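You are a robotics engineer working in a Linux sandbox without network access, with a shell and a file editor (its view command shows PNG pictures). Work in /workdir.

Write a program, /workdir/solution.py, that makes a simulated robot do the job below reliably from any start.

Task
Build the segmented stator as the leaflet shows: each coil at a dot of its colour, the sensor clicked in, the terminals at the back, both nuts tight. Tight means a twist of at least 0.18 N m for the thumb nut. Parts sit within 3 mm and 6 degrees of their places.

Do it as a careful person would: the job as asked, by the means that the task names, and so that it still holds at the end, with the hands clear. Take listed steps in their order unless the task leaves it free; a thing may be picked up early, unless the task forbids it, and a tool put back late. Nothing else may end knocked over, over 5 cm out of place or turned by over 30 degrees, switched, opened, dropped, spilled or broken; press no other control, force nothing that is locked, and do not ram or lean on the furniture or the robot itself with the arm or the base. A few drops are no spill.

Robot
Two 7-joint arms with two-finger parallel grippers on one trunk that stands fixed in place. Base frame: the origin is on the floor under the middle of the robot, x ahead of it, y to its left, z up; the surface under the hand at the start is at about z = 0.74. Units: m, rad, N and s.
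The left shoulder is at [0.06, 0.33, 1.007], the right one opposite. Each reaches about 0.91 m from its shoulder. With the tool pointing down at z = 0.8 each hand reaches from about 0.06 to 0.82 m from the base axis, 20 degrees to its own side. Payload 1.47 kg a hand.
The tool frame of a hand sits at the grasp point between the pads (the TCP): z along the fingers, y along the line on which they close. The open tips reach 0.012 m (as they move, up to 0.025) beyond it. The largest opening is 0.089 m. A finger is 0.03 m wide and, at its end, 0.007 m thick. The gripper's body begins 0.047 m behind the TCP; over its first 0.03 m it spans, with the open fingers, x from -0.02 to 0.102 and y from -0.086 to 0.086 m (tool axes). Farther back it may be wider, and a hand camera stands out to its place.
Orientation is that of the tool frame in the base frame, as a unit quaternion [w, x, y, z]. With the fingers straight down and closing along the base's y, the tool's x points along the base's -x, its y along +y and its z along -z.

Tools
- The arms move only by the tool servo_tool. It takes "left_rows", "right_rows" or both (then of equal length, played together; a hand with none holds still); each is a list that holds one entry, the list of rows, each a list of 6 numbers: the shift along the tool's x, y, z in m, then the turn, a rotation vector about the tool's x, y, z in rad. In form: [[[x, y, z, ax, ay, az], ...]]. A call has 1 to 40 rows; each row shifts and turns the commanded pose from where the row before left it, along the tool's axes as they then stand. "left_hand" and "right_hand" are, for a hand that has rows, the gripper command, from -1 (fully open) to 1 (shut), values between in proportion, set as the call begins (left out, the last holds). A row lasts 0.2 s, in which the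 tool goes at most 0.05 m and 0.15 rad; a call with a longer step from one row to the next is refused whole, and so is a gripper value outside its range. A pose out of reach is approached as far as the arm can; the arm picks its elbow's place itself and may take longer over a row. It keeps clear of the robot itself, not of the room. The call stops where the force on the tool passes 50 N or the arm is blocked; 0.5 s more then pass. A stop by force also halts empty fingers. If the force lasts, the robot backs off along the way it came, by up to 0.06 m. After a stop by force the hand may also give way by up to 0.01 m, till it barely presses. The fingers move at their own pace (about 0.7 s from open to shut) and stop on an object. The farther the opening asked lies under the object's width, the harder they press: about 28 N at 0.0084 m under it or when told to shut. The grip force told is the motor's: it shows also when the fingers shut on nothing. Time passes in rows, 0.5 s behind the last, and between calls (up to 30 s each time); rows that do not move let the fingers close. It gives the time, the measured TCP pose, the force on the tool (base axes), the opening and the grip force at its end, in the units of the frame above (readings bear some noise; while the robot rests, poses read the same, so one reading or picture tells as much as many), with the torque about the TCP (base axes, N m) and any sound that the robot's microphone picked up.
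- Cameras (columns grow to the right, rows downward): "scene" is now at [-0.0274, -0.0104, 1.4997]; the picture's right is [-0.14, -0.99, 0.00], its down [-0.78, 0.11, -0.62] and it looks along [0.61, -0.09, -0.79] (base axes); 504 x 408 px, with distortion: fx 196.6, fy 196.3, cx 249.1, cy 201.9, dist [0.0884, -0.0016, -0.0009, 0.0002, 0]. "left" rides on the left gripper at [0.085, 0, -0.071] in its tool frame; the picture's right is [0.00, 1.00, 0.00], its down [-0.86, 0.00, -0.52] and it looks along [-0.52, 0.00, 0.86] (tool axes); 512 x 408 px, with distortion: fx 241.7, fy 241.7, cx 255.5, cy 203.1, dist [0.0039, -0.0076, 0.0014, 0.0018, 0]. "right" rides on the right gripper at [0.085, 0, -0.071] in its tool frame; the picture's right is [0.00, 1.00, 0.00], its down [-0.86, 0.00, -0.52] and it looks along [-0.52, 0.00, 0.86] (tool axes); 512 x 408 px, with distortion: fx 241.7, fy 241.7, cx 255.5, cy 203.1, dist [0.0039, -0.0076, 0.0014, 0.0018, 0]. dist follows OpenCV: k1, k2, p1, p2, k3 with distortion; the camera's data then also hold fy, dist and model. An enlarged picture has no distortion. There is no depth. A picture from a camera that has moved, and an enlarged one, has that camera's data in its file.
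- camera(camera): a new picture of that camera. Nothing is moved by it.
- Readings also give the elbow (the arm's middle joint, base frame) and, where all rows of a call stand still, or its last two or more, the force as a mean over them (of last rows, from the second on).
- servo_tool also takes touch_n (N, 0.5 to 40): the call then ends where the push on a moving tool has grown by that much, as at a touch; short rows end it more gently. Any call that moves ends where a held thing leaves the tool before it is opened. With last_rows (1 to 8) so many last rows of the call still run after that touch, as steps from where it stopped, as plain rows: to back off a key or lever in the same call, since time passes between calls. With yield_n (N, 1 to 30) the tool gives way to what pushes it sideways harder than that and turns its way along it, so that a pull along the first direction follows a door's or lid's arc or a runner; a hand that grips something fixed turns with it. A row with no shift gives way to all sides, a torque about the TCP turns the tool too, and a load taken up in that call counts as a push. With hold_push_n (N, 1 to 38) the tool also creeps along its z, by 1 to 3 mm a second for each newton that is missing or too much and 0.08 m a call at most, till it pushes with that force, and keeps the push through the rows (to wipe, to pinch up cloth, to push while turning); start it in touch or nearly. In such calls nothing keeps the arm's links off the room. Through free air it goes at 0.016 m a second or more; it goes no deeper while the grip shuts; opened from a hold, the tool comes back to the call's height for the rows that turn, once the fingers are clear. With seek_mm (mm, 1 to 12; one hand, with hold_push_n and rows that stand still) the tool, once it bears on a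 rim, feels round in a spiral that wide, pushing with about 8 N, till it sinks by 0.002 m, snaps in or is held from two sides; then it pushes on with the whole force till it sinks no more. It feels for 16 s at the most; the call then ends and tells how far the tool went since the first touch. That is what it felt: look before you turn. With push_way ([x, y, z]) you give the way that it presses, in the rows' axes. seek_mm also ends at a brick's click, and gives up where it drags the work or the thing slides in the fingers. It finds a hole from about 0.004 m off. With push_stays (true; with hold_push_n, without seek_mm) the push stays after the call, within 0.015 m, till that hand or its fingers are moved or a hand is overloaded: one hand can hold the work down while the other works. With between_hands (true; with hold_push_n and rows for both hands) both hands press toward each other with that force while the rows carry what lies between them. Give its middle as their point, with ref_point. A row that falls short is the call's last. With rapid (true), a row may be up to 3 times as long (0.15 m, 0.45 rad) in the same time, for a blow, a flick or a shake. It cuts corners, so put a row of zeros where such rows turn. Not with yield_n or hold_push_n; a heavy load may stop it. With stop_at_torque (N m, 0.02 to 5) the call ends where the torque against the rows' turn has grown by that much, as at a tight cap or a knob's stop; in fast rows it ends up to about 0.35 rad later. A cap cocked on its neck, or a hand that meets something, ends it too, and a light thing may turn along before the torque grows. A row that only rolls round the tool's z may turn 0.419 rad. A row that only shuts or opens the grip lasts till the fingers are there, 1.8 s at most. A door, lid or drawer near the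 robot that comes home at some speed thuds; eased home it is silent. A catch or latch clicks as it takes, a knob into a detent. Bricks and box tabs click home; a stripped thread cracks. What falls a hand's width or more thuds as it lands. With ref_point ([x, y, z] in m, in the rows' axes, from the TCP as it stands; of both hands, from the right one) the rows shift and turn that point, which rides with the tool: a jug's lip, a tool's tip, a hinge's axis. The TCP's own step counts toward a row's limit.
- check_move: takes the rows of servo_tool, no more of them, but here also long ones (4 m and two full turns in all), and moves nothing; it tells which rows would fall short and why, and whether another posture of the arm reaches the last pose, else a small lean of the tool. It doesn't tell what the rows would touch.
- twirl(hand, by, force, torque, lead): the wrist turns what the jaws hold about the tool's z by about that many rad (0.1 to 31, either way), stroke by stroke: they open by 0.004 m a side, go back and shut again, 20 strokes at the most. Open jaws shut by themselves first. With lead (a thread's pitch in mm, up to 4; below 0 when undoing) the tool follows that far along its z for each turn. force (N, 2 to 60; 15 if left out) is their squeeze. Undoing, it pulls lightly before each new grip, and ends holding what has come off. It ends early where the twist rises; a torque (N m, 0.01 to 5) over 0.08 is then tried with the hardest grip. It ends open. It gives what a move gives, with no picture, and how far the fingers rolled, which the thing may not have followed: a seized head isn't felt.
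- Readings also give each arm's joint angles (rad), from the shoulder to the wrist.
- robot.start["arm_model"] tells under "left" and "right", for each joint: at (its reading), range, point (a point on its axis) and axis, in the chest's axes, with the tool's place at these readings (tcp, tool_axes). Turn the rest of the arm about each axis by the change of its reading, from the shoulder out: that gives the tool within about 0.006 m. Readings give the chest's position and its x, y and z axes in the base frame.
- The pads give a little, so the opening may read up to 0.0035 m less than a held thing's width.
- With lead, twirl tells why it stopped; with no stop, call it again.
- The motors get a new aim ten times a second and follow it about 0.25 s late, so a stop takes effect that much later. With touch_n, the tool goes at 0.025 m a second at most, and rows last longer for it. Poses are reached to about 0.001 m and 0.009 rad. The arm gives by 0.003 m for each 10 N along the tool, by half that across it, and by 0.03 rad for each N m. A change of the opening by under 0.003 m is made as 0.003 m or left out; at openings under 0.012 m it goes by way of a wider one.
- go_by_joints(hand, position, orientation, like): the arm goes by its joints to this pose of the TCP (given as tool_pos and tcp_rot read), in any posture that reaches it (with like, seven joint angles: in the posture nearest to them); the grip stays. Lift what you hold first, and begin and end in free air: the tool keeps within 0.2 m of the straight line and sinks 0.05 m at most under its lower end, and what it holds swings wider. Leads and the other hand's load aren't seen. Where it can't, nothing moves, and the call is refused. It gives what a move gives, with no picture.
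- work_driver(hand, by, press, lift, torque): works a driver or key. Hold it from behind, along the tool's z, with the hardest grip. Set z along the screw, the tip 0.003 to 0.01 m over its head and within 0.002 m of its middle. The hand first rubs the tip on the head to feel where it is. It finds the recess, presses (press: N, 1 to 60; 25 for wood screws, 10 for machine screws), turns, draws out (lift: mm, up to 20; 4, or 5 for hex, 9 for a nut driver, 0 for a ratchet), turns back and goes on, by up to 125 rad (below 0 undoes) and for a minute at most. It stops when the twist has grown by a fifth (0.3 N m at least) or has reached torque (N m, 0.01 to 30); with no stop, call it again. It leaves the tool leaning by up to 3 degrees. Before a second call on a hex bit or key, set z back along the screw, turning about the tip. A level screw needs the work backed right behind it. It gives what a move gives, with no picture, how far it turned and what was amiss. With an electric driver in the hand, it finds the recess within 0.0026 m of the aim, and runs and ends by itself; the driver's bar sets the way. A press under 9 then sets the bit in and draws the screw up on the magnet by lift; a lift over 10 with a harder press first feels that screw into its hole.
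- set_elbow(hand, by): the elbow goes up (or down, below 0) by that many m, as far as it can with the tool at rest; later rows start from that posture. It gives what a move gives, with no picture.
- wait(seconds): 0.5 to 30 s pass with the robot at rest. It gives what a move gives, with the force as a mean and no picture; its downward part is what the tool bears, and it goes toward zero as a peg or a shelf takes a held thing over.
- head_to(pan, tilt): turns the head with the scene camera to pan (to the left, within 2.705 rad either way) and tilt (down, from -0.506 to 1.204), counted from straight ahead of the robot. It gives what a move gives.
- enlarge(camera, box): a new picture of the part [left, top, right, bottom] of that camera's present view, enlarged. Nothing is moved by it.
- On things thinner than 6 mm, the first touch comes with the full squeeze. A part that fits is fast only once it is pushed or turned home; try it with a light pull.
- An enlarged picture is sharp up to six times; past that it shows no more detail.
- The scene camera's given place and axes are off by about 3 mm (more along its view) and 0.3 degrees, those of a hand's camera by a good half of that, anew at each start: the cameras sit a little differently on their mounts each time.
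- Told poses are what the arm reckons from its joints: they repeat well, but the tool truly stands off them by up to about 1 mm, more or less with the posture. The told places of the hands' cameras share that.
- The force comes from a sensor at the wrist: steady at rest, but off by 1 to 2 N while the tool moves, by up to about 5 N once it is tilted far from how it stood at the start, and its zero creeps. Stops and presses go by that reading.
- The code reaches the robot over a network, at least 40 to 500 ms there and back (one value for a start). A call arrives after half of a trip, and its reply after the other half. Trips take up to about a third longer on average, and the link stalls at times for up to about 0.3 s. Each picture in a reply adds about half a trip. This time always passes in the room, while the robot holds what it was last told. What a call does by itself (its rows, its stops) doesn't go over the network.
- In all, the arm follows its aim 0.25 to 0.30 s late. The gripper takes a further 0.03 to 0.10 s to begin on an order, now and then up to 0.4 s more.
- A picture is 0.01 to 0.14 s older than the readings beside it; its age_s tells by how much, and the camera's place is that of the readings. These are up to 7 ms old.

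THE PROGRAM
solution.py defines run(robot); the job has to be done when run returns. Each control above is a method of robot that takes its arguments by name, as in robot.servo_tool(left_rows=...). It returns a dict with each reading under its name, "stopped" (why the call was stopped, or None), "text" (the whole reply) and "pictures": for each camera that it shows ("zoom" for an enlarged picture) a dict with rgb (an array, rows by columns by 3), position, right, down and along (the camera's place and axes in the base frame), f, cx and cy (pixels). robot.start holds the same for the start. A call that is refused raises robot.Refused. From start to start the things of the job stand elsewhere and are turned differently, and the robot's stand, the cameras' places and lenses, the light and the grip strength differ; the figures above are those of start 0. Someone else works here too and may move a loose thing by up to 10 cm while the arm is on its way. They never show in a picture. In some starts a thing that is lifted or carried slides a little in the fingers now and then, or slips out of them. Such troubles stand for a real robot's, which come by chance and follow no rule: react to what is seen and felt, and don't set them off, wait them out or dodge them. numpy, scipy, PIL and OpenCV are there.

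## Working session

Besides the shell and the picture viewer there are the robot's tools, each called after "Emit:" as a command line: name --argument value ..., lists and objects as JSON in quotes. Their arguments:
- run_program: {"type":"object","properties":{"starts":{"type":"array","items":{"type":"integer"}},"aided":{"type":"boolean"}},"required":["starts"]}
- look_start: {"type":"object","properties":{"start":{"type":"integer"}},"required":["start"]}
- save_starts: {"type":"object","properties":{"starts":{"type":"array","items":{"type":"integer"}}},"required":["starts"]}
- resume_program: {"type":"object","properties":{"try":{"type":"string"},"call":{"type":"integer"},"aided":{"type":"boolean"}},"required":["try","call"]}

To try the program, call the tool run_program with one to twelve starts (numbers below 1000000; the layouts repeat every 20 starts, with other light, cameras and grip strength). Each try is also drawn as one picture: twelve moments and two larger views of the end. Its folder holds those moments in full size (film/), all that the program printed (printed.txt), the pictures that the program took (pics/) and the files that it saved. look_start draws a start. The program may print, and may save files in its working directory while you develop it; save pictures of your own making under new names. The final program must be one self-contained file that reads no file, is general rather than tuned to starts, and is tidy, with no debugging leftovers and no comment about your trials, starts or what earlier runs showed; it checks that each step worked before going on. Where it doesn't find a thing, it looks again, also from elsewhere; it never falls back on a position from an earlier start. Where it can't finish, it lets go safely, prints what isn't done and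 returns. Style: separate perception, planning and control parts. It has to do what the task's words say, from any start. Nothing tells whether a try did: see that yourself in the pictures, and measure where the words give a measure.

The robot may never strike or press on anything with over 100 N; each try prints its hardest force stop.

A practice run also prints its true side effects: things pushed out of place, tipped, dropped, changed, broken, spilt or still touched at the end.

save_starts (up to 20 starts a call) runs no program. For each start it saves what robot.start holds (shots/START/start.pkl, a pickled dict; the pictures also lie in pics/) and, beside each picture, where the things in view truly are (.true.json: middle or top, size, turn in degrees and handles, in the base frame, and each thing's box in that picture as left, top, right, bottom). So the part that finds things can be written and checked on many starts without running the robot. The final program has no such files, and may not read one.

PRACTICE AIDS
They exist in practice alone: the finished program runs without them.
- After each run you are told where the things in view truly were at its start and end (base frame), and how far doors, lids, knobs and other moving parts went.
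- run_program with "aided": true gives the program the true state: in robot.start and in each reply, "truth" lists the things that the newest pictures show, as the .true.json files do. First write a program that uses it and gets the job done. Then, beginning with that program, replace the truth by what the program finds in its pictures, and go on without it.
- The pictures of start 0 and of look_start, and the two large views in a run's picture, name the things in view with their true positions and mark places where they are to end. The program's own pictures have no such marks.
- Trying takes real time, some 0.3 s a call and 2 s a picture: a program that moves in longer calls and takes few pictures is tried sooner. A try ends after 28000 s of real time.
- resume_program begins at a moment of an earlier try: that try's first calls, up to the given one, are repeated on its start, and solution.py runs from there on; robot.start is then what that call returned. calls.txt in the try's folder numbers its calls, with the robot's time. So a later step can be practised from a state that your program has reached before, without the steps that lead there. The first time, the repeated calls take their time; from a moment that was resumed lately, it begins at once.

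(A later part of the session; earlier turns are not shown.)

View /workdir/my/a.png

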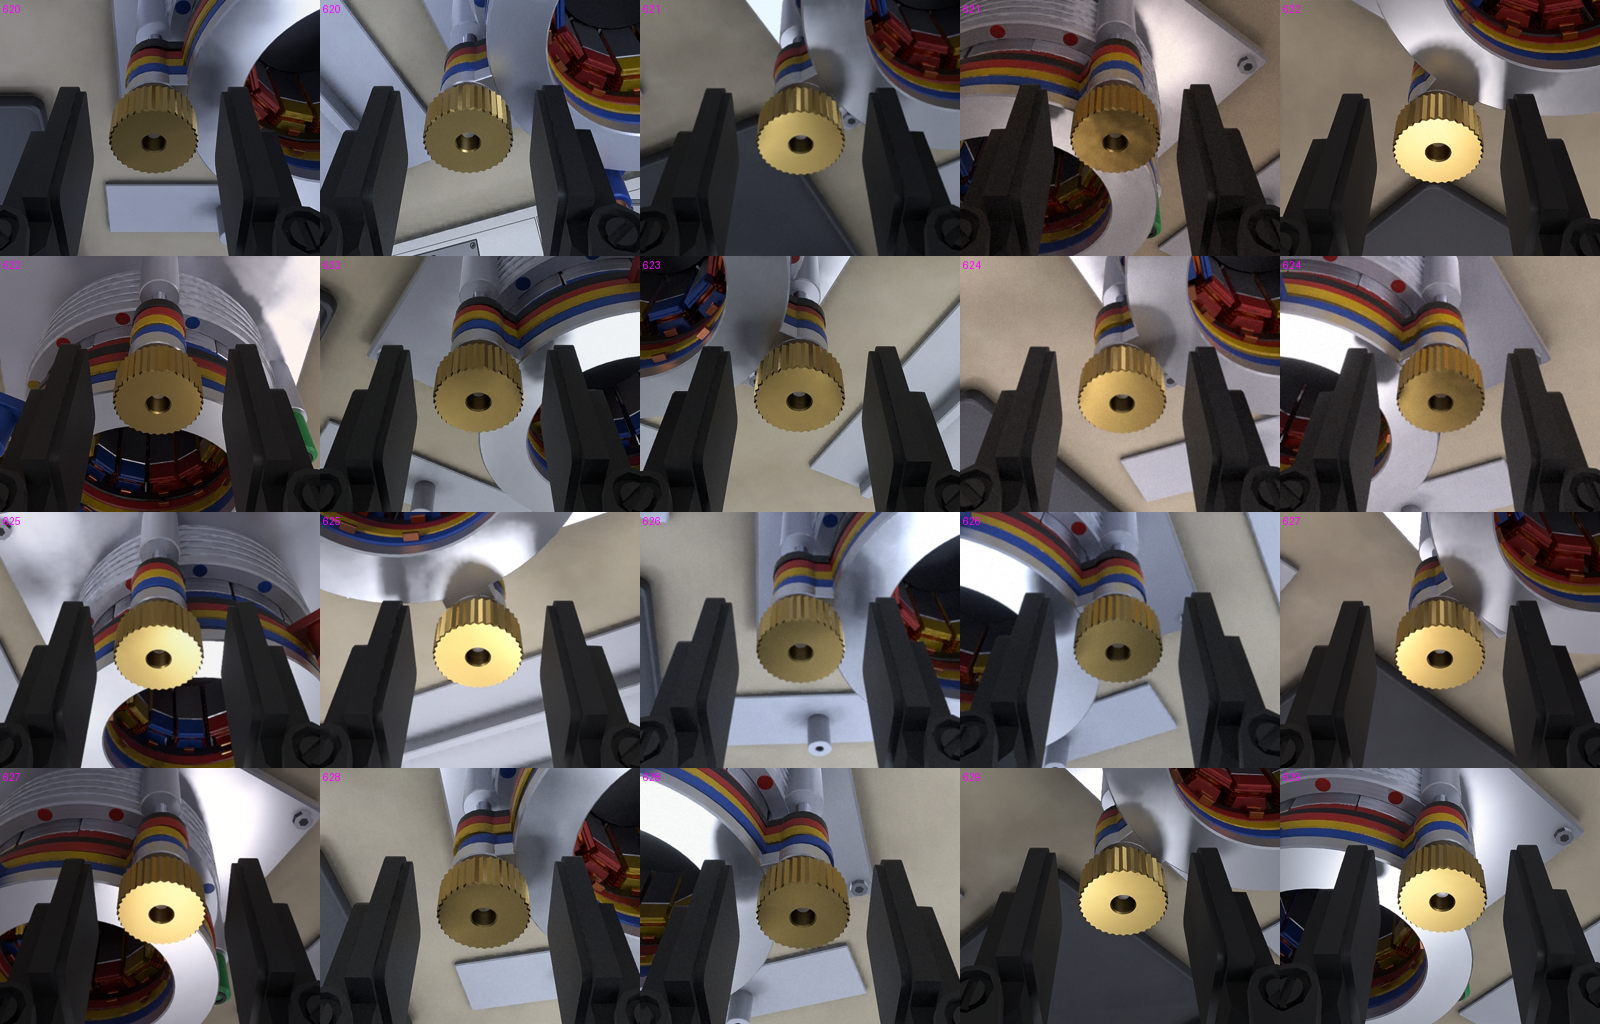

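```bash
cd /workdir; cat src/h_job.py
```

```text
# =============================================================================
# The job
# =============================================================================

PARKS = {"left": level((0.25, 0.66, 1.08), -0.3) @ DOWN, "right": level((0.25, -0.66, 1.08), 0.3) @ DOWN}
# How many moves one part may take, and how far round a place a search looks.
MOVES, SEARCHED = 20, 0.17
# The twist that the nuts get, in N m, and their height when they nearly bear.
TIGHT, SNUG = 0.26, RING_TOPS["grey"] + NUT_FOOT + 0.3 * MM
# Where a thing is tried at its seat, in units of the seat's play; it is sighted anew before each group.
NUDGES = np.array([[(0, 0), (0, 0), (1, 0), (-1, 0)], [(0, 0), (0, 1), (0, -1), (0, 0)], [(1, 1), (-1, -1), (1, -1), (-1, 1)]])


def persist(step, *arguments):
    """Runs a step that can simply be begun anew, three times at most."""
    for _ in range(2):
        try:
            return step(*arguments)
        except Trouble as trouble:
            log("TROUBLE", trouble)
            print(f"Trying again: {trouble}.")
    return step(*arguments)


class Builder:
    def __init__(self, robot):
        self.link = Link(robot)
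        self.arms = {name: Arm(self.link, name) for name in ("right", "left")}
        self.bench = Bench()
        self.planner = Planner(self.bench, {name: arm.kinematics for name, arm in self.arms.items()})
        self.arm = self.arms["right"]
        self.lost_at = None
        self.nuts = {}

    # ----- getting about

    def arm_names(self):
        return sorted(self.arms, key=lambda name: name != self.arm.name)

    def cruising(self, tool, width):
        return self.planner.cruising(self.arm.name, tool, width, self.arm.held)

    def rise(self):
        """Lifts the hand, and what it holds, straight up over everything."""
        arm = self.arm
        above = self.cruising(arm.aim, arm.width)
        if arm.held:
            above, = self.planner.carrying([above], arm.held)
        lift = above[2, 3] - arm.aim[2, 3]
        if lift > 2 * MM:
            arm.go(raised(arm.aim, min(8 * MM, lift / 4)), raised(arm.aim, lift / 2), above)

    def repose(self, target):
        """Takes the empty hand to a pose by the joints if that way is clear; an arm that is awry goes higher to clear it."""
        arm = self.arm
        for lift in (0, 0.05, 0.1) if arm.awry else (0,):
            if lift:
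                arm.move(raised(arm.aim, 0.05))
            if self.planner.passes_high(arm.name, arm.joints, raised(target, lift), arm.width) and arm.repose(raised(target, lift)):
                return not lift
        return False

    def go_to(self, target, width=None):
        """Rises and takes the empty hand to a pose in free air: far by the joints, else at an even height."""
        arm = self.arm
        self.rise()
        far = norm(target[:3, 3] - arm.aim[:3, 3]) > 0.1 or norm(turn_of(inv(arm.aim) @ target)) > 0.6
        if arm.held or not (far or arm.awry) or not self.repose(target):
            arm.swing_to(target, width)
        elif width is not None and abs(width - arm.width) > 3 * MM:
            arm.set_fingers(width)

    def carry_over(self, tool):
        """Carries the held thing, low but over everything, until the hand is over a pose; gently if it could roll."""
        arm = self.arm
        self.rise()
        arm.swing(self.planner.route(arm.name, arm.aim, arm.joints[6], tool, arm.held), step=0.02 if arm.held.kind.round else 0.048)

    def use(self, name):
        """Makes an arm the one at work, with the other one out of its way."""
        if self.arm.name != name:
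            self.go_to(PARKS[self.arm.name], WIDE_OPEN)
            self.arm = self.arms[name]
        if self.arm.housing is not None:
            self.bench.housing = self.arm.housing

    def views_from(self, poses, points=None, margin=0.0):
        """The views from those of some poses that the hand gets to."""
        for tool in poses:
            try:
                self.go_to(tool, WIDE_OPEN)
            except Trouble as trouble:
                print(f"Leaving out a view: {trouble}.")
            else:
                yield self.arm.look(points, margin)

    def overlook(self, point, distance=0.3, choice=0):
        """A wide view of a point from over it, by whichever arm gets there; or None."""
        for pitches, name in itertools.product(((0.54, 0.25), (0.0, -0.3)), self.arm_names()):
            arm = self.arms[name]
            poses = list(self.planner.viewpoints(name, arm.mount, point, distance, pitches))[choice:]
            if poses and (arm.housing is not None or arm is self.arm):
                self.use(name)
                return next(self.views_from(poses), None)
        return None

    def look_round(self, point, distance, half):
        """Views from several sides of what lies round a point, by the arm that gets round it best."""
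        poses = {name: self.planner.views_round(name, self.arms[name].mount, point, distance, 4) for name in self.arm_names()}
        spans = {name: sum(apart(a, b) for a, b in itertools.combinations(each, 2)) for name, each in poses.items()}
        self.use(max(spans, key=lambda name: spans[name] * (1.5 if name == self.arm.name else 1)))
        return list(self.views_from(poses[self.arm.name], point + circle(half)))

    # ----- getting to know the bench

    def find_the_housing(self):
        rim_z = ROUGH_TABLE_Z + RIM_HEIGHT
        for choice, x, y in itertools.product(range(2), (0.52, 0.36, 0.68), (-0.12, -0.4, 0.15)):
            view = self.overlook(np.array([x, y, rim_z]), 0.32, choice)
            self.bench.housing = view and find_housing(view, view.ahead(rim_z))
            if self.bench.housing is not None:
                return
        raise Trouble("the housing was not found")

    def touch_housing(self):
        """The rim's height by a light touch on the mandrel, or None if that is out of reach."""
        arm, top = self.arm, carry(self.bench.housing, MANDREL_TOP * UP)
        tool = next(self.planner.downright(arm.name, top, arm.aim, 0), None)
        if tool is None:
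            return None
        self.go_to(self.cruising(tool, 0), 0)
        arm.go(raised(tool, 12 * MM))
        left = arm.feel(raised(tool, -8 * MM), 3)
        return self.bench.housing[2, 3] + left - 8 * MM if left > MM else None

    def calibrate(self):
        """Finds the housing as the arm at work reckons it, and how its camera sits and sees colours."""
        arm, bench = self.arm, self.bench
        views, rough = [], []
        for view in self.views_from(self.planner.calibration_poses(arm.name, arm.mount, 6), carry(bench.housing, circle(0.075)), 0.01):
            frame = find_housing(view, bench.housing, 0.085, 0.7 * MM)
            if frame is not None:
                views.append(view)
                rough.append(level(frame[:3, 3], yaw_of(bench.housing) + wrap(12 * (yaw_of(frame) - yaw_of(bench.housing))) / 12))
        if len(views) < 2:
            raise Trouble(f"the {arm.name} camera did not see the housing's dots")
        arm.gains = table_gains(arm.look(), bench.housing)
        for view in views:
            view.correct(np.eye(4), arm.gains)
        if not bench.dots:
            back = face_back(views, rough)
            rough = [frame @ back for frame in rough]
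            bench.dots = read_dots(views, rough)
        sightings = [(view, dot_pixels(view, frame, bench.dots)) for view, frame in zip(views, rough)]
        bench.housing = level(np.r_[np.mean(rough, axis=0)[:2, 3], bench.housing[2, 3]], yaw_of(rough[0]))
        rim_z = self.touch_housing()
        start = raised(bench.housing, 0 if rim_z is None else rim_z - bench.housing[2, 3])
        slack = [0.01, 0.01, 1.0 * MM if rim_z is None else 0.1 * MM, 0.1]
        housing, correction, misfit = fit_housing(sightings, start, slack, [1.5 * MM] * 3 + [0.003] * 3)
        log("cal", arm.name, housing[:3, 3], yaw_of(housing) / DEG, rim_z, correction[:3, 3] / MM, turn_of(correction) / DEG, arm.gains, misfit / MM, [len(p) for _, p in sightings], bench.dots)
        if misfit > 1.0 * MM:
            raise Trouble(f"the {arm.name} camera's views of the housing don't agree")
        bench.housing, arm.housing, arm.correction = housing, housing, correction

    def survey(self, offsets):
        for offset in offsets:
            view = self.overlook(carry(self.bench.housing, (*offset, -RIM_HEIGHT)))
            if view:
                self.bench.note_bare(view)
                self.bench.search(view)

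    def prepare(self):
        for name, tool in (("left", PARKS["left"]), ("right", level((0.36, -0.2, 1.06), -0.6) @ DOWN)):
            if not self.arms[name].repose(tool):
                self.arms[name].swing_to(tool)
        self.find_the_housing()
        persist(self.calibrate)
        self.survey([(0.0, -0.25), (0.08, -0.47), (-0.03, -0.52), (-0.17, -0.5), (-0.17, -0.25), (-0.17, 0.0)])
        self.use("left")
        persist(self.calibrate)
        self.survey([(0.0, 0.22), (-0.16, 0.26)])
        for t in self.bench.things: log(t.kind.name, t.frame, t.support)

    def search_for_ring(self, kind, views, centre):
        for widest in (10 * DEG, 80 * DEG):
            thing = find_leaning_ring(views, kind, centre, SEARCHED, widest) if self.bench.missing(kind) else None
            if thing:
                log("found", kind.name, thing.frame, thing.support)
                self.bench.add(thing, 0.5)

    def search_for_small(self, kind, views, centre):
        """Goes close to the spots of a kind's paint that belong to nothing known."""
        bench, tried = self.bench, []
        while bench.missing(kind) and len(tried) < 4:
            spots = paint_spots(views, kind.paint, centre, SEARCHED, bench.painted_points(kind.paint))
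            spot = next((spot for spot in spots if all(norm((spot - each)[:2]) > 0.03 for each in tried)), None)
            if spot is None:
                return
            tried.append(spot)
            close = self.look_round(spot, 0.2, 0.06)
            spots = paint_spots(close, kind.paint, np.r_[spot[:2], centre[2]], 0.06, bench.painted_points(kind.paint)) if close else []
            for view in close:
                view.screens += bench.screens(spot)
            if len(spots):
                thing = find_fallen_small(close, kind, spots)
                log("found", kind.name, thing.frame, thing.support, spot)
                bench.add(thing, 0.45)

    def find(self, kind):
        """Looks for a missing thing round where one was lost, then all over the bench, and for what else has moved there."""
        bench = self.bench
        known = len(bench.loose(kind))
        places = [] if self.lost_at is None else [self.lost_at + (x, y, 0) for x, y in ((0, 0), (0, -0.14), (0, 0.14), (-0.12, 0), (0.12, 0))]
        places += [carry(bench.housing, (x, y, 0)) for y in (-0.48, -0.24, 0.0, 0.3) for x in (0.04, -0.17)]
        for place in places:
            centre = np.r_[place[:2], bench.table_z]
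            views = self.look_round(centre + 0.02 * UP, 0.28, SEARCHED)
            if len(views) < 2:
                continue
            bench.note_bare(max(views, key=lambda view: -view.camera[2, 2]))
            for each in dict.fromkeys([kind] + bench.check(views, centre, SEARCHED)):
                (self.search_for_ring if each.hollow else self.search_for_small)(each, views, centre)
            if len(bench.loose(kind)) > known or not bench.missing(kind):
                return
        if not bench.loose(kind):
            raise Trouble(f"no {kind.name} was found")

    # ----- taking a thing and putting it down

    def choose(self, kind, seat):
        """The thing of a kind to take next and the plan for it; if none has room, a neighbour that is in the way."""
        bench, arms = self.bench, self.arm_names()
        things = sorted(bench.loose(kind), key=lambda thing: thing.tries // 3 + apart(thing.frame, bench.housing))
        if not things:
            raise Trouble(f"no loose {kind.name} is known")
        others = sorted((thing for thing in bench.things if thing is not things[0] and apart(thing.frame, things[0].frame) < 0.1),
                        key=lambda thing: apart(thing.frame, things[0].frame))
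        choices = itertools.chain(((thing, self.planner.plan(thing, seat, arms)) for thing in things),
                                  ((thing, self.planner.clearing(thing, arms)) for thing in others))
        for thing, plan in choices:
            if plan:
                return thing, plan
        self.lose(things[0])
        raise Trouble(f"no hand has room to take the {kind.name}")

    def lose(self, thing):
        """Forgets a thing, so that it is looked for anew."""
        self.bench.forget(thing)
        self.lost_at = thing.frame[:3, 3]

    def inspect(self, thing, plan):
        """Looks at a thing from beside and from over its grasp, to know exactly how it lies."""
        arm, bench = self.arm, self.bench
        views = []
        for tool in self.planner.inspection_poses(arm.name, arm.mount, thing, plan):
            self.go_to(tool, plan.opening)
            views.append(arm.look(thing.points, 0.035 if thing.kind.round else 0.02))
            views[-1].screens += bench.screens(thing.frame[:3, 3], thing)
        fit = locate(views, thing)
        log("seen", thing.kind.name, fit.frame, fit.support, (fit.frame[:3, 3] - thing.frame[:3, 3]) / MM)
        if fit.support < 0.45:
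            self.lose(thing)
            raise Trouble(f"the {thing.kind.name} is no longer where it was seen")
        thing.frame, thing.support = bench.settled(thing.kind, sighted(views, thing.kind, fit).frame), fit.support
        if thing.kind.round or tilt_of(thing.frame) > 20 * DEG:
            post = find_post(views, bench.table_z, thing.frame[:3, 3])
            log("post", post)
            if post is not None and (thing.kind is SENSOR or apart(post, thing.frame) > 12 * MM):
                bench.post = post

    def grip(self, thing, plan):
        arm, kind, grasp = self.arm, thing.kind, plan.grasp
        tool = thing.frame @ grasp.tool
        self.go_to(self.cruising(tool, plan.opening), plan.opening)
        before, top = tool @ shift(z=-10 * MM), max(self.bench.table_z + 0.066, thing.points[:, 2].max() + 0.008)
        arm.go(raised(before, max(5 * MM, top - hand_bottom(before, plan.opening))))
        left = arm.feel(tool, 4, [before] if tool[2, 2] > -0.98 else [])
        thing.tries += 1
        self.bench.misses.append(tool)
        if left > grasp.spare:
            raise Trouble(f"the fingers met something {left / MM:.0f} mm over their place at the {kind.name}")
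        log("grip", kind.name, arm.name, grasp.cost, plan.cost, "left", left / MM, arm.read("wrist_force"), arm.read("joint angles"))
        self.close_on(kind, thing.frame, grasp, plan.opening)
        self.bench.misses.pop()
        self.bench.take(thing)
        self.rise()

    def close_on(self, kind, frame, grasp, opening):
        """Shuts the fingers on a thing at a pose, and opens them again unless they have it."""
< truncated lines 292-317 >
... = fit.frame @ grasp.tool
        try:
            taker.go(tool @ shift(z=-15 * MM))
            taker.feel(tool, 4)
            log("taker", (taker.pose - tool)[:3, 3] / MM, taker.joints)
            self.close_on(kind, fit.frame, grasp, opening)
            self.arm = giver
            self.let_go()
        finally:
            self.arm.go(self.arm.aim @ shift(z=-STAND_OFF))
        self.use(taker.name)

    def pick(self, kind, seat):
        """Takes a loose thing of a kind, or one in its way, and gives the seat that it can be brought to in this grasp."""
        inspected = None
        for _ in range(5):
            thing, plan = self.choose(kind, seat())
            if inspected == (thing, plan.arm):
                self.grip(thing, plan)
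                return plan.seat
            self.use(plan.arm)
            self.inspect(thing, plan)
            inspected = (thing, plan.arm)
        raise Trouble(f"neither hand settles on a {kind.name}")

    def placing(self, seat):
        """The best pose for the held thing in a seat, and the height over it to let go at."""
        arm = self.arm
        ways = [(cost + 0.2 * abs(arm.kinematics.solve(frame @ inv(arm.held.in_tool))[6] - arm.joints[6]), height, frame)
                for frame, height, cost in self.planner.placings(arm.name, arm.held, seat, leeway=0.03)]
        if not ways:
            raise Trouble(f"the {arm.held.kind.name} can't be put in place as it is held")
        _, height, frame = min(ways, key=lambda way: way[0])
        return frame, height

    def sight(self, final):
        """Measures how the thing sits in the hand, and gives the shift of the housing as seen from here."""
        arm, bench, held = self.arm, self.bench, self.arm.held
        points = carry(arm.pose @ held.in_tool, held.kind.shape.points)
        view = arm.look(np.vstack([points, dot_places(bench.housing)]) if final else points, 0.008)
        fit = sight_held(view, held.kind, view.tool @ held.in_tool)
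        log("held", fit.support, ((inv(view.tool) @ fit.frame)[:3, 3] - held.in_tool[:3, 3]) / MM, turn_of(inv(view.tool) @ fit.frame @ inv(held.in_tool)) / DEG, arm.width / MM, arm.read("joint angles"))
        if fit.support > 0.35:
            held.in_tool = inv(view.tool) @ fit.frame
        elif final:
            raise Trouble(f"the {held.kind.name} is not seen as it should be between the fingers")
        pixels = dot_pixels(view, bench.housing, bench.dots) if final else {}
        if len(pixels) < 2:
            return np.eye(4)
        seen, _, misfit = fit_housing([(view, pixels)], bench.housing, [0.6 * MM, 0.6 * MM, 0.3 * MM, 0.004])
        log("dots", len(pixels), (seen - bench.housing)[:3, 3] / MM, (yaw_of(seen) - yaw_of(bench.housing)) / DEG, misfit / MM)
        return seen @ inv(bench.housing) if misfit < 0.5 * MM else np.eye(4)

    def put(self, seat):
        """Lowers the held thing into a seat, a little aside where it catches, and gives its pose there."""
        arm, held = self.arm, self.arm.held
        frame, height = self.placing(seat)
        seat, left = replace(seat, frames=[frame]), np.inf
        self.carry_over(frame @ inv(held.in_tool))
        for nudges in NUDGES:
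            arm.go(raised(frame @ inv(held.in_tool), seat.entry + 8 * MM + held.sag))
            offset = self.sight(seat.final)
            height = self.placing(seat)[1]
            for nudge in nudges:
                tool = offset @ frame @ shift(*seat.play * nudge) @ inv(held.in_tool)
                arm.go(raised(tool, seat.entry + 4 * MM))
                creeping = [raised(tool, each) for each in seat.entry + np.arange(3, -5, -1) * MM if each > height]
                last, left = left, arm.feel(raised(tool, height or -MM), 5, creeping)
                log("put", seat.play * nudge / MM, "height", height / MM, "left", left / MM, arm.read("wrist_force"), (arm.pose - tool)[:2, 3] / MM)
                if left < 3 * MM or (left < seat.proud and abs(left - last) < 2 * MM):
                    return frame
        raise Trouble(f"the {held.kind.name} stops {left / MM:.0f} mm short of its place")

    def let_go(self):
        arm = self.arm
        if arm.held:
            arm.set_fingers(arm.held.width + RELEASE)
            arm.held = None

    def lay_down(self, seat):
        """Puts the held thing on the bench."""
        kind = self.arm.held.kind
        frame = self.put(seat)
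        self.let_go()
        self.bench.things.append(Thing(kind, frame, 1.0))

    def free_the_hand(self):
        """Notes where a thing has left the fingers of either hand, or puts one that is still held on a bare place."""
        self.use(min(self.arm_names(), key=lambda name: not self.arms[name].held))
        arm = self.arm
        if arm.held and not arm.grips:
            self.lost_at, arm.held = carry(arm.pose, arm.held.in_tool[:3, 3]), None
        self.rise()
        if arm.held:
            seat = self.planner.place_aside(arm.name, arm.aim, arm.held)
            if seat is None:
                raise Trouble(f"there is no place to put the {arm.held.kind.name} down")
            self.lay_down(seat)

    def bring(self, kind, seat):
        """Makes the next move that gets a thing of a kind nearer to its seat, and gives its pose once it is there."""
        self.free_the_hand()
        if self.bench.missing(kind):
            self.find(kind)
        for thing in self.bench.loose(kind):
            frame = None if thing.tries else seat().holding(thing)
            if frame is not None:
                self.bench.forget(thing)
                return frame
        target = self.pick(kind, seat)
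        if target is None:
            self.hand_over(seat())
            target = seat()
        return self.put(target) if target.final else self.lay_down(target)

    def install(self, kind, seat, finish):
        """Brings a thing of a kind to a seat, by way of the bench if need be, and starts afresh after a trouble.

        `seat` gives the seat as the arm at work reckons it, and `finish` lets
        go of the thing there and makes sure of it.
        """
        troubles = []
        for arm in self.arms.values():
            arm.kinematics.barred.clear()
        for _ in range(MOVES):
            try:
                frame = self.bring(kind, seat)
                if frame is not None:
                    self.lost_at = frame[:3, 3]
                    finish(frame)
                    self.bench.seated.append((kind, inv(self.bench.housing) @ frame))
                    return
            except Trouble as trouble:
                log("TROUBLE", trouble)
                troubles.append(str(trouble))
                if troubles[-4:] == [str(trouble)] * 4 and "fingers" not in str(trouble):
                    break
                print(f"Trying again: {trouble}.")
        raise Trouble(f"the {kind.name} could not be fitted ({', '.join(dict.fromkeys(troubles))})")

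    def press(self, point, force):
        """Presses down on a point with the shut fingers, and gives how far over it they ended."""
        arm = self.arm
        points = self.bench.obstacles()
        points = points[points[:, 2] > point[2] + MM]
        tool = next((tool for tool in self.planner.downright(arm.name, point, arm.aim, 0) if clearance(tool, 0, points) > 2 * MM), None)
        if tool is None:
            raise Trouble(f"the {arm.name} hand has no room to press")
        above = raised(tool, 18 * MM)
        arm.go(raised(arm.aim, max(0, above[2, 3] - arm.aim[2, 3]) + 5 * MM))
        if norm(turn_of(inv(arm.aim) @ tool)) > 0.1 or apart(arm.aim, tool) > 0.02:
            self.go_to(self.cruising(tool, 0), 0)
        arm.go(above, width=0, rest=2)
        beyond = force * GIVE
        left = arm.feel(raised(tool, -beyond), force) - beyond
        log("press", left / MM, arm.read("wrist_force"), self.link.heard)
        return left

    def look_at_seated(self, kind, frame):
        """How a thing that was just let go sits, as seen from over it."""
        self.rise()
        view = self.arm.look(carry(frame, kind.shape.points), 0.01)
        fit = refine([view], kind.shape, kind.paint, frame, [2 * MM] * 3 + [0.03] * 3)
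        log("seated", kind.name, fit.support, inv(frame) @ fit.frame)
        return sighted([view], kind, fit)

    def unseat(self, kind, frame, why):
        """Notes a thing that does not sit right as loose, to be taken again."""
        self.bench.things.append(Thing(kind, frame, 0.6, tries=1))
        raise Trouble(f"the {kind.name} {why}")

    # ----- the leaflet's steps

    def seat(self, in_housing, yaws=(0.0,), **measures):
        return lambda: Seat([self.bench.housing @ in_housing @ spin(z=yaw) for yaw in yaws], **measures)

    def fit_coil(self, slot):
        kind = COILS[self.bench.dots[slot]]

        def finish(frame):
            self.let_go()
            for force in (6, 15):
                left = self.press(carry(frame, COIL_HALF * UP), force)
                if abs(left) < 1.5 * MM:
                    return
                if left < 0:
                    raise Trouble(f"the {kind.name} is not felt in its slot")
            self.unseat(kind, raised(frame, left), f"stands {left / MM:.0f} mm too high")

        in_housing = spin(z=SLOT_ANGLES[slot]) @ shift(COIL_RADIUS, 0, PLATE_TOP + COIL_HALF)
        self.install(kind, self.seat(in_housing, entry=2 * COIL_HALF, drop=11 * MM), finish)

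    def fit_sensor(self):
        def finish(frame):
            self.let_go()
            self.link.heard.clear()
            for force in (28, 36):
                left = self.press(carry(frame, SENSOR_HALF * UP), force)
                if left < -3 * MM:
                    raise Trouble("the sensor is not felt in its socket")
                if left < 1.5 * MM and any("snap" in sound or "click" in sound for sound in self.link.heard):
                    return
            if left > 0.7 * MM:
                self.unseat(SENSOR, raised(frame, left), "does not click in")

        measures = dict(play=1.5 * MM, entry=SENSOR_TIP - SENSOR_HALF, drop=6 * MM, proud=8 * MM)
        self.install(SENSOR, self.seat(level(SOCKET + SENSOR_HALF * UP), all_round(30 * DEG), **measures), finish)

    def fit_ring(self, colour):
        kind = RINGS[colour]

        def finish(frame):
            self.let_go()
            seen = self.look_at_seated(kind, frame)
            off = inv(frame) @ seen.frame
            if seen.support < 0.35:
                raise Trouble(f"the {kind.name} is not seen on the studs")
            if norm(off[:3, 3]) > 3 * MM or norm(turn_of(off)) > 3 * DEG:
                self.unseat(kind, seen.frame, "does not lie right on the studs")

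        top = RING_TOPS[colour]
        yaws = [0.0] if colour in TERMINALS else [0.0, np.pi]
        self.install(kind, self.seat(shift(z=top), yaws, entry=STUD_TOP - top + RING_THICKNESS[colour], drop=3 * MM), finish)

    def nut_height(self, frame):
        """The height of a nut over the housing's rim, seen from where the hand stands."""
        fit = locate_on_stud(self.arm.look(carry(frame, NUT.shape.points), 0.025), frame)
        log("nut", (fit.frame[2, 3] - self.bench.housing[2, 3]) / MM, fit.support)
        if fit.support < 0.5:
            raise Trouble("the thumb nut is not seen on its stud")
        return fit.frame[2, 3] - self.bench.housing[2, 3]

    def reach_round_nut(self, frame):
        """Brings the fingers round a nut on its stud, unless they are there."""
        arm, opening = self.arm, 2 * NUT_RADIUS + 12 * MM
        tool = next(self.planner.downright(arm.name, carry(frame, -3 * MM * UP), arm.aim, opening), None)
        if tool is None:
            raise Trouble(f"the {arm.name} hand can't reach the thumb nut")
        if not arm.held and norm((arm.pose - tool)[:3, 3]) > 5 * MM:
            self.go_to(self.cruising(tool, opening), opening)
            arm.go(raised(tool, 20 * MM))
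            if arm.feel(tool, 4) > 3 * MM:
                raise Trouble("the fingers don't get round the thumb nut")

    def start_nut(self, side):
        """Runs a nut down until it nearly bears; tightened alone, it would tip the rings."""
        def finish(frame):
            self.reach_round_nut(frame)
            height = THREAD_START
            for _ in range(6):
                stuck = self.arm.twirl(min(20, 2 * np.pi * (height - SNUG) / THREAD_PITCH), TIGHT)
                height = self.nut_height(raised(frame, height - THREAD_START))
                if height < SNUG + (1.0 if stuck else 0.4) * MM:
                    self.nuts[side] = (self.arm.name, raised(frame, height - THREAD_START))
                    return
            self.unseat(NUT, raised(frame, height - THREAD_START), "does not run down its stud")

        measures = dict(play=1.2 * MM, entry=5 * MM, drop=0)
        self.install(NUT, self.seat(shift(0, side * STUD_RADIUS, THREAD_START), all_round(30 * DEG), **measures), finish)

    def tighten_nut(self, side):
        name, frame = self.nuts[side]
        self.use(name)
        self.reach_round_nut(frame)
        if not any(self.arm.twirl(12, TIGHT) for _ in range(3)):
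            raise Trouble("the thumb nut does not get tight")
        if self.nut_height(frame) > SNUG + 1.0 * MM:
            raise Trouble("the thumb nut is tight before it bears on the grey ring")

    def steps(self):
        """The leaflet's steps in their order, each with its name."""
        for colour in COILS:
            for slot in [slot for slot, dot in enumerate(self.bench.dots) if dot == colour]:
                yield f"{colour} coil in slot {slot + 1}", partial(self.fit_coil, slot)
        yield "sensor", self.fit_sensor
        for colour in RINGS:
            yield f"{colour} ring", partial(self.fit_ring, colour)
        yield "left thumb nut", partial(self.start_nut, 1)
        yield "right thumb nut", partial(self.start_nut, -1)
        yield "tightening the right nut", partial(persist, self.tighten_nut, -1)
        yield "tightening the left nut", partial(persist, self.tighten_nut, 1)
        yield "checking the right nut", partial(persist, self.tighten_nut, -1)

    def stand_back(self):
        """Puts down what is still held and takes the hand away."""
        for step in (self.free_the_hand, self.free_the_hand, lambda: self.go_to(PARKS[self.arm.name])):
            try:
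                step()
            except Trouble as trouble:
                print(f"While standing back: {trouble}.")


def run(robot):
    builder = Builder(robot)
    to_do = {"the whole stator": None}
    try:
        builder.prepare()
        to_do = dict(builder.steps())
        for name in list(to_do):
            log("STEP", name, builder)
            to_do[name]()
            del to_do[name]
    except Trouble as trouble:
        print(f"Stopped: {trouble}.")
    builder.stand_back()
    print(f"Not done: {', '.join(to_do)}." if to_do else "The stator is built.")
```

```bash
cd /workdir; awk '/STATE right_thumb_nut/{p=1} p' runs/044_start623/log.txt | cut -c1-200 | head -30; echo; awk '/STATE right_thumb_nut/{p=1} p' runs/044_start624/log.txt | cut -c1-200 | head -40; echo;  awk '/STATE red_ring/{p=1} /STATE yellow_ring/{p=0} p' runs/044_start628/log.txt | cut -c1-200 | head -40
```

```text
[1104 c477 v86] STATE right_thumb_nut
[1107 c478 v86] TROUBLE no hand has room to take the thumb nut
[1254 c551 v110] found thumb nut <[328.1, -178.9, 752.0] y97.8 t0.6> 0.99 [0.329, -0.181, 0.7524]
[1270 c557 v112] seen thumb nut <[328.3, -178.9, 751.1] y87.0 t0.3> 1.00 [0.16, 0.04, -0.93]
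[1270 c557 v112] post None
[1280 c560 v112] grip thumb nut right 0.00 0.00 left -0.08 [0.1, 0.3, 0.5] [0.68, -0.09, -0.18, 2.83, -0.02, 0.4, -2.7]
[1281 c561 v112] width 25.20 [0.0, 0.4, 0.4]
[1289 c565 v113] held 0.8953 [-0.33, 0.41, -0.3] [-0.13, -0.04, -0.0] 25.20 [0.58, 0.28, -0.2, 1.94, 0.07, 0.93, -2.79]
[1289 c565 v113] dots 4 [0.31, -0.05, 0.04] 0.01 0.03
[1294 c567 v113] put [0.0, 0.0] height 0.00 left 1.69 [0.3, 0.4, 0.4] [0.35, 0.09]
[1358 c568 v113] twirl 20 <[545.2, -126.5, 865.2] y0.0 t179.8> None fingers rolled: 20.001 strokes: 7
[1358 c569 v114] nut 55.82 0.94
[1421 c570 v114] twirl 15.82 <[545.1, -126.0, 863.9] y-67.4 t178.8> None fingers rolled: 15.83 strokes: 7
[1421 c571 v115] nut 53.43 0.92
[1421 c571 v115] STATE tightening_the_right_nut
[1447 c572 v115] twirl 12 <[545.1, -126.1, 863.0] y-81.2 t178.9> the twist at the wrist rose to the torque asked for fingers rolled: 3.526 strokes: 3
[1447 c573 v116] nut 52.67 0.95
[1447 c573 v116] STATE tightening_the_left_nut
[1485 c579 v116] twirl 12 <[545.0, 6.1, 862.9] y126.9 t179.7> it turns too hard, or the strokes slip, at about 0.24 N m fingers rolled: 4.014 strokes: 4
[1506 c580 v116] twirl 12 <[544.9, 5.7, 863.0] y0.0 t179.8> the twist at the wrist rose to the torque asked for fingers rolled: 0.017 strokes: 2
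[1506 c581 v117] nut 53.24 0.99
[1506 c581 v117] STATE checking_the_right_nut
[1528 c587 v117] twirl 12 <[544.3, -126.2, 863.6] y126.9 t179.7> the twist at the wrist rose to the torque asked for fingers rolled: 0.017 strokes: 2
[1528 c588 v118] nut 52.49 0.97

[1023 c528 v93] STATE right_thumb_nut
[1031 c534 v95] seen thumb nut <[432.5, -77.8, 750.5] y4.6 t0.6> 0.98 [-1.16, 0.8, -2.39]
[1031 c534 v95] post None
[1040 c538 v95] grip thumb nut left 0.00 0.00 left -0.48 [0.4, 0.0, -0.5] [0.83, 0.54, 0.0, 1.9, 0.01, 0.7, -0.35]
[1041 c539 v95] width 25.60 [0.3, 0.3, -0.3]
[1047 c543 v96] held 0.64 [0.23, -0.39, 0.22] [2.42, -27.06, 0.65] 25.60 [0.66, 0.79, -0.03, 1.13, 0.02, 1.22, -0.41]
[1047 c543 v96] dots 2 [0.13, -0.06, 0.0] 0.01 0.04
[1051 c545 v96] put [0.0, 0.0] height 0.00 left 9.54 [-0.3, 0.1, 0.1] [-0.2, -0.64]
[1054 c547 v96] put [0.0, 0.0] height 0.00 left 9.34 [-0.1, 0.0, -0.2] [-0.9, 0.26]
[1056 c549 v96] put [1.2, 0.0] height 0.00 left 8.64 [-0.3, 0.1, -0.6] [-0.5, 0.62]
[1059 c551 v96] put [-1.2, 0.0] height 0.00 left 9.14 [0.0, 0.0, -0.1] [-0.6, -0.4]
[1060 c553 v97] held 0.7738 [0.42, 0.43, 0.4] [-0.19, -0.06, -0.1] 25.20 [0.48, 0.5, 0.14, 1.78, 0.38, 0.49, -0.75]
[1063 c555 v97] put [0.0, 0.0] height 0.00 left 8.41 [-0.2, 0.6, -0.1] [-0.68, 0.82]
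[1066 c557 v97] put [0.0, 1.2] height 0.00 left 8.71 [-0.2, 0.3, -0.1] [-0.64, 0.12]
[1069 c559 v97] put [0.0, -1.2] height 0.00 left 8.61 [0.0, 0.2, -0.1] [-0.92, -0.18]
[1072 c561 v97] put [0.0, 0.0] height 0.00 left 8.81 [0.0, 0.3, 0.0] [-1.28, -0.18]
[1073 c563 v98] held 0.8095 [-0.01, 0.04, -0.01] [-0.19, -0.06, -0.1] 25.20 [0.48, 0.49, 0.14, 1.79, 0.37, 0.48, -0.74]
[1076 c565 v98] put [1.2, 1.2] height 0.00 left 8.22 [-0.1, 0.5, -0.3] [-1.21, 0.29]
[1078 c567 v98] put [-1.2, -1.2] height 0.00 left 8.82 [-0.2, 0.7, -0.2] [-1.49, 0.17]
[1082 c569 v98] put [1.2, -1.2] height 0.00 left 1.42 [-1.5, 2.6, 1.4] [-1.89, 0.79]
[1144 c570 v98] twirl 20 <[588.1, -62.1, 867.8] y-87.9 t153.2> None fingers rolled: 18.5 strokes: 7
[1144 c571 v99] nut 55.23 0.36
[1144 c571 v99] TROUBLE the thumb nut is not seen on its stud
[1180 c598 v107] found thumb nut <[592.0, -71.5, 848.0] y-48.2 t31.4> 0.98 [0.5932, -0.0751, 0.8449]
[1189 c602 v109] seen thumb nut <[592.2, -72.0, 847.4] y-49.4 t31.2> 0.95 [0.22, -0.5, -0.57]
[1189 c602 v109] post None
[1198 c605 v109] grip thumb nut left 0.00 0.00 left 0.09 [0.1, -0.1, -0.7] [0.58, 0.48, 0.07, 1.92, 0.42, 0.24, 2.51]
[1200 c606 v109] width 25.90 [0.1, -0.3, -0.5]
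[1204 c610 v110] held 1.00 [-0.43, 0.04, -0.4] [0.08, 0.12, -0.0] 25.90 [0.69, 0.79, -0.07, 1.13, 0.06, 1.22, 2.71]
[1208 c612 v110] put [0.0, 0.0] height 0.00 left 0.8920 [-0.4, 0.2, 0.6] [0.2, -0.69]
[1272 c613 v110] twirl 20 <[595.2, -75.3, 865.2] y126.9 t179.7> None fingers rolled: 20.001 strokes: 7
[1272 c614 v111] nut 55.81 0.96
[1333 c615 v111] twirl 15.76 <[595.8, -75.9, 863.2] y133.6 t179.1> None fingers rolled: 15.76 strokes: 6
[1333 c616 v112] nut 53.20 0.99
[1333 c616 v112] STATE tightening_the_right_nut
[1358 c617 v112] twirl 12 <[595.3, -75.4, 863.5] y53.1 t178.7> the twist at the wrist rose to the torque asked for fingers rolled: 2.775 strokes: 3
[1358 c618 v113] nut 53.28 0.93
[1358 c618 v113] STATE tightening_the_left_nut
[1390 c624 v113] twirl 12 <[594.8, 56.4, 862.7] y126.9 t179.7> the twist at the wrist rose to the torque asked for fingers rolled: 2.129 strokes: 4
[1390 c625 v114] nut 52.92 0.96

[742 c402 v68] STATE red_ring
[749 c408 v70] seen red ring <[310.1, -631.0, 758.7] y-4.0 t0.4> 0.93 [-0.18, -0.55, 0.06]
[755 c411 v70] grip red ring right 0.00 0.12 left -0.48 [-0.6, -0.3, 0.0] [-0.81, 0.2, 0.01, 2.42, 0.01, 0.52, -2.31]
[756 c412 v70] width 20.10 [-0.3, -0.3, 0.4]
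[763 c416 v71] held 0.99 [-0.08, 0.64, 0.18] [0.05, -0.48, 0.5] 20.10 [-0.2, 0.04, 0.48, 2.26, -0.02, 0.85, -1.27]
[768 c418 v71] put [0.0, 0.0] height 2.00 left 4.45 [0.0, -1.5, -0.9] [0.62, -0.12]
[773 c420 v71] put [0.0, 0.0] height 2.00 left 4.25 [0.0, -2.1, -1.5] [0.42, 0.18]
[777 c422 v71] put [0.8, 0.0] height 2.00 left 8.45 [-0.8, -3.1, -1.6] [0.12, 0.18]
[781 c424 v71] put [-0.8, 0.0] height 2.00 left 28.45 [-0.1, -0.3, -1.1] [1.22, 0.28]
[782 c426 v72] held 0.99 [-0.02, -0.05, 0.0] [0.11, -0.04, -0.03] 20.10 [-0.18, 0.03, 0.46, 2.26, -0.01, 0.84, -1.29]
[786 c428 v72] put [0.0, 0.0] height 1.50 left 28.66 [-0.8, -1.7, -0.1] [0.9, 0.2]
[788 c430 v72] put [0.0, 0.8] height 1.50 left 31.46 [-0.7, -1.0, 0.0] [0.9, 1.0]
[793 c432 v72] put [0.0, -0.8] height 1.50 left 5.36 [-0.9, -1.4, -1.4] [0.9, 0.8]
[796 c434 v72] put [0.0, 0.0] height 1.50 left 28.66 [-0.5, -1.3, -0.3] [1.1, 0.2]
[797 c436 v73] held 0.98 [0.03, -0.09, -0.08] [0.04, 0.04, 0.03] 20.10 [-0.18, 0.03, 0.46, 2.26, -0.01, 0.84, -1.29]
[801 c438 v73] put [0.8, 0.8] height 1.50 left 31.51 [-0.6, -0.3, -0.3] [1.02, 1.29]
[805 c440 v73] put [-0.8, -0.8] height 1.50 left 20.11 [-0.3, -1.1, -0.7] [1.12, 0.69]
[809 c442 v73] put [0.8, -0.8] height 1.50 left 0.7147 [-2.3, -3.5, -0.1] [0.62, 0.79]
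[812 c445 v74] seated red ring 0.91 <[-0.3, 0.4, -0.4] y-0.1 t0.2>
```

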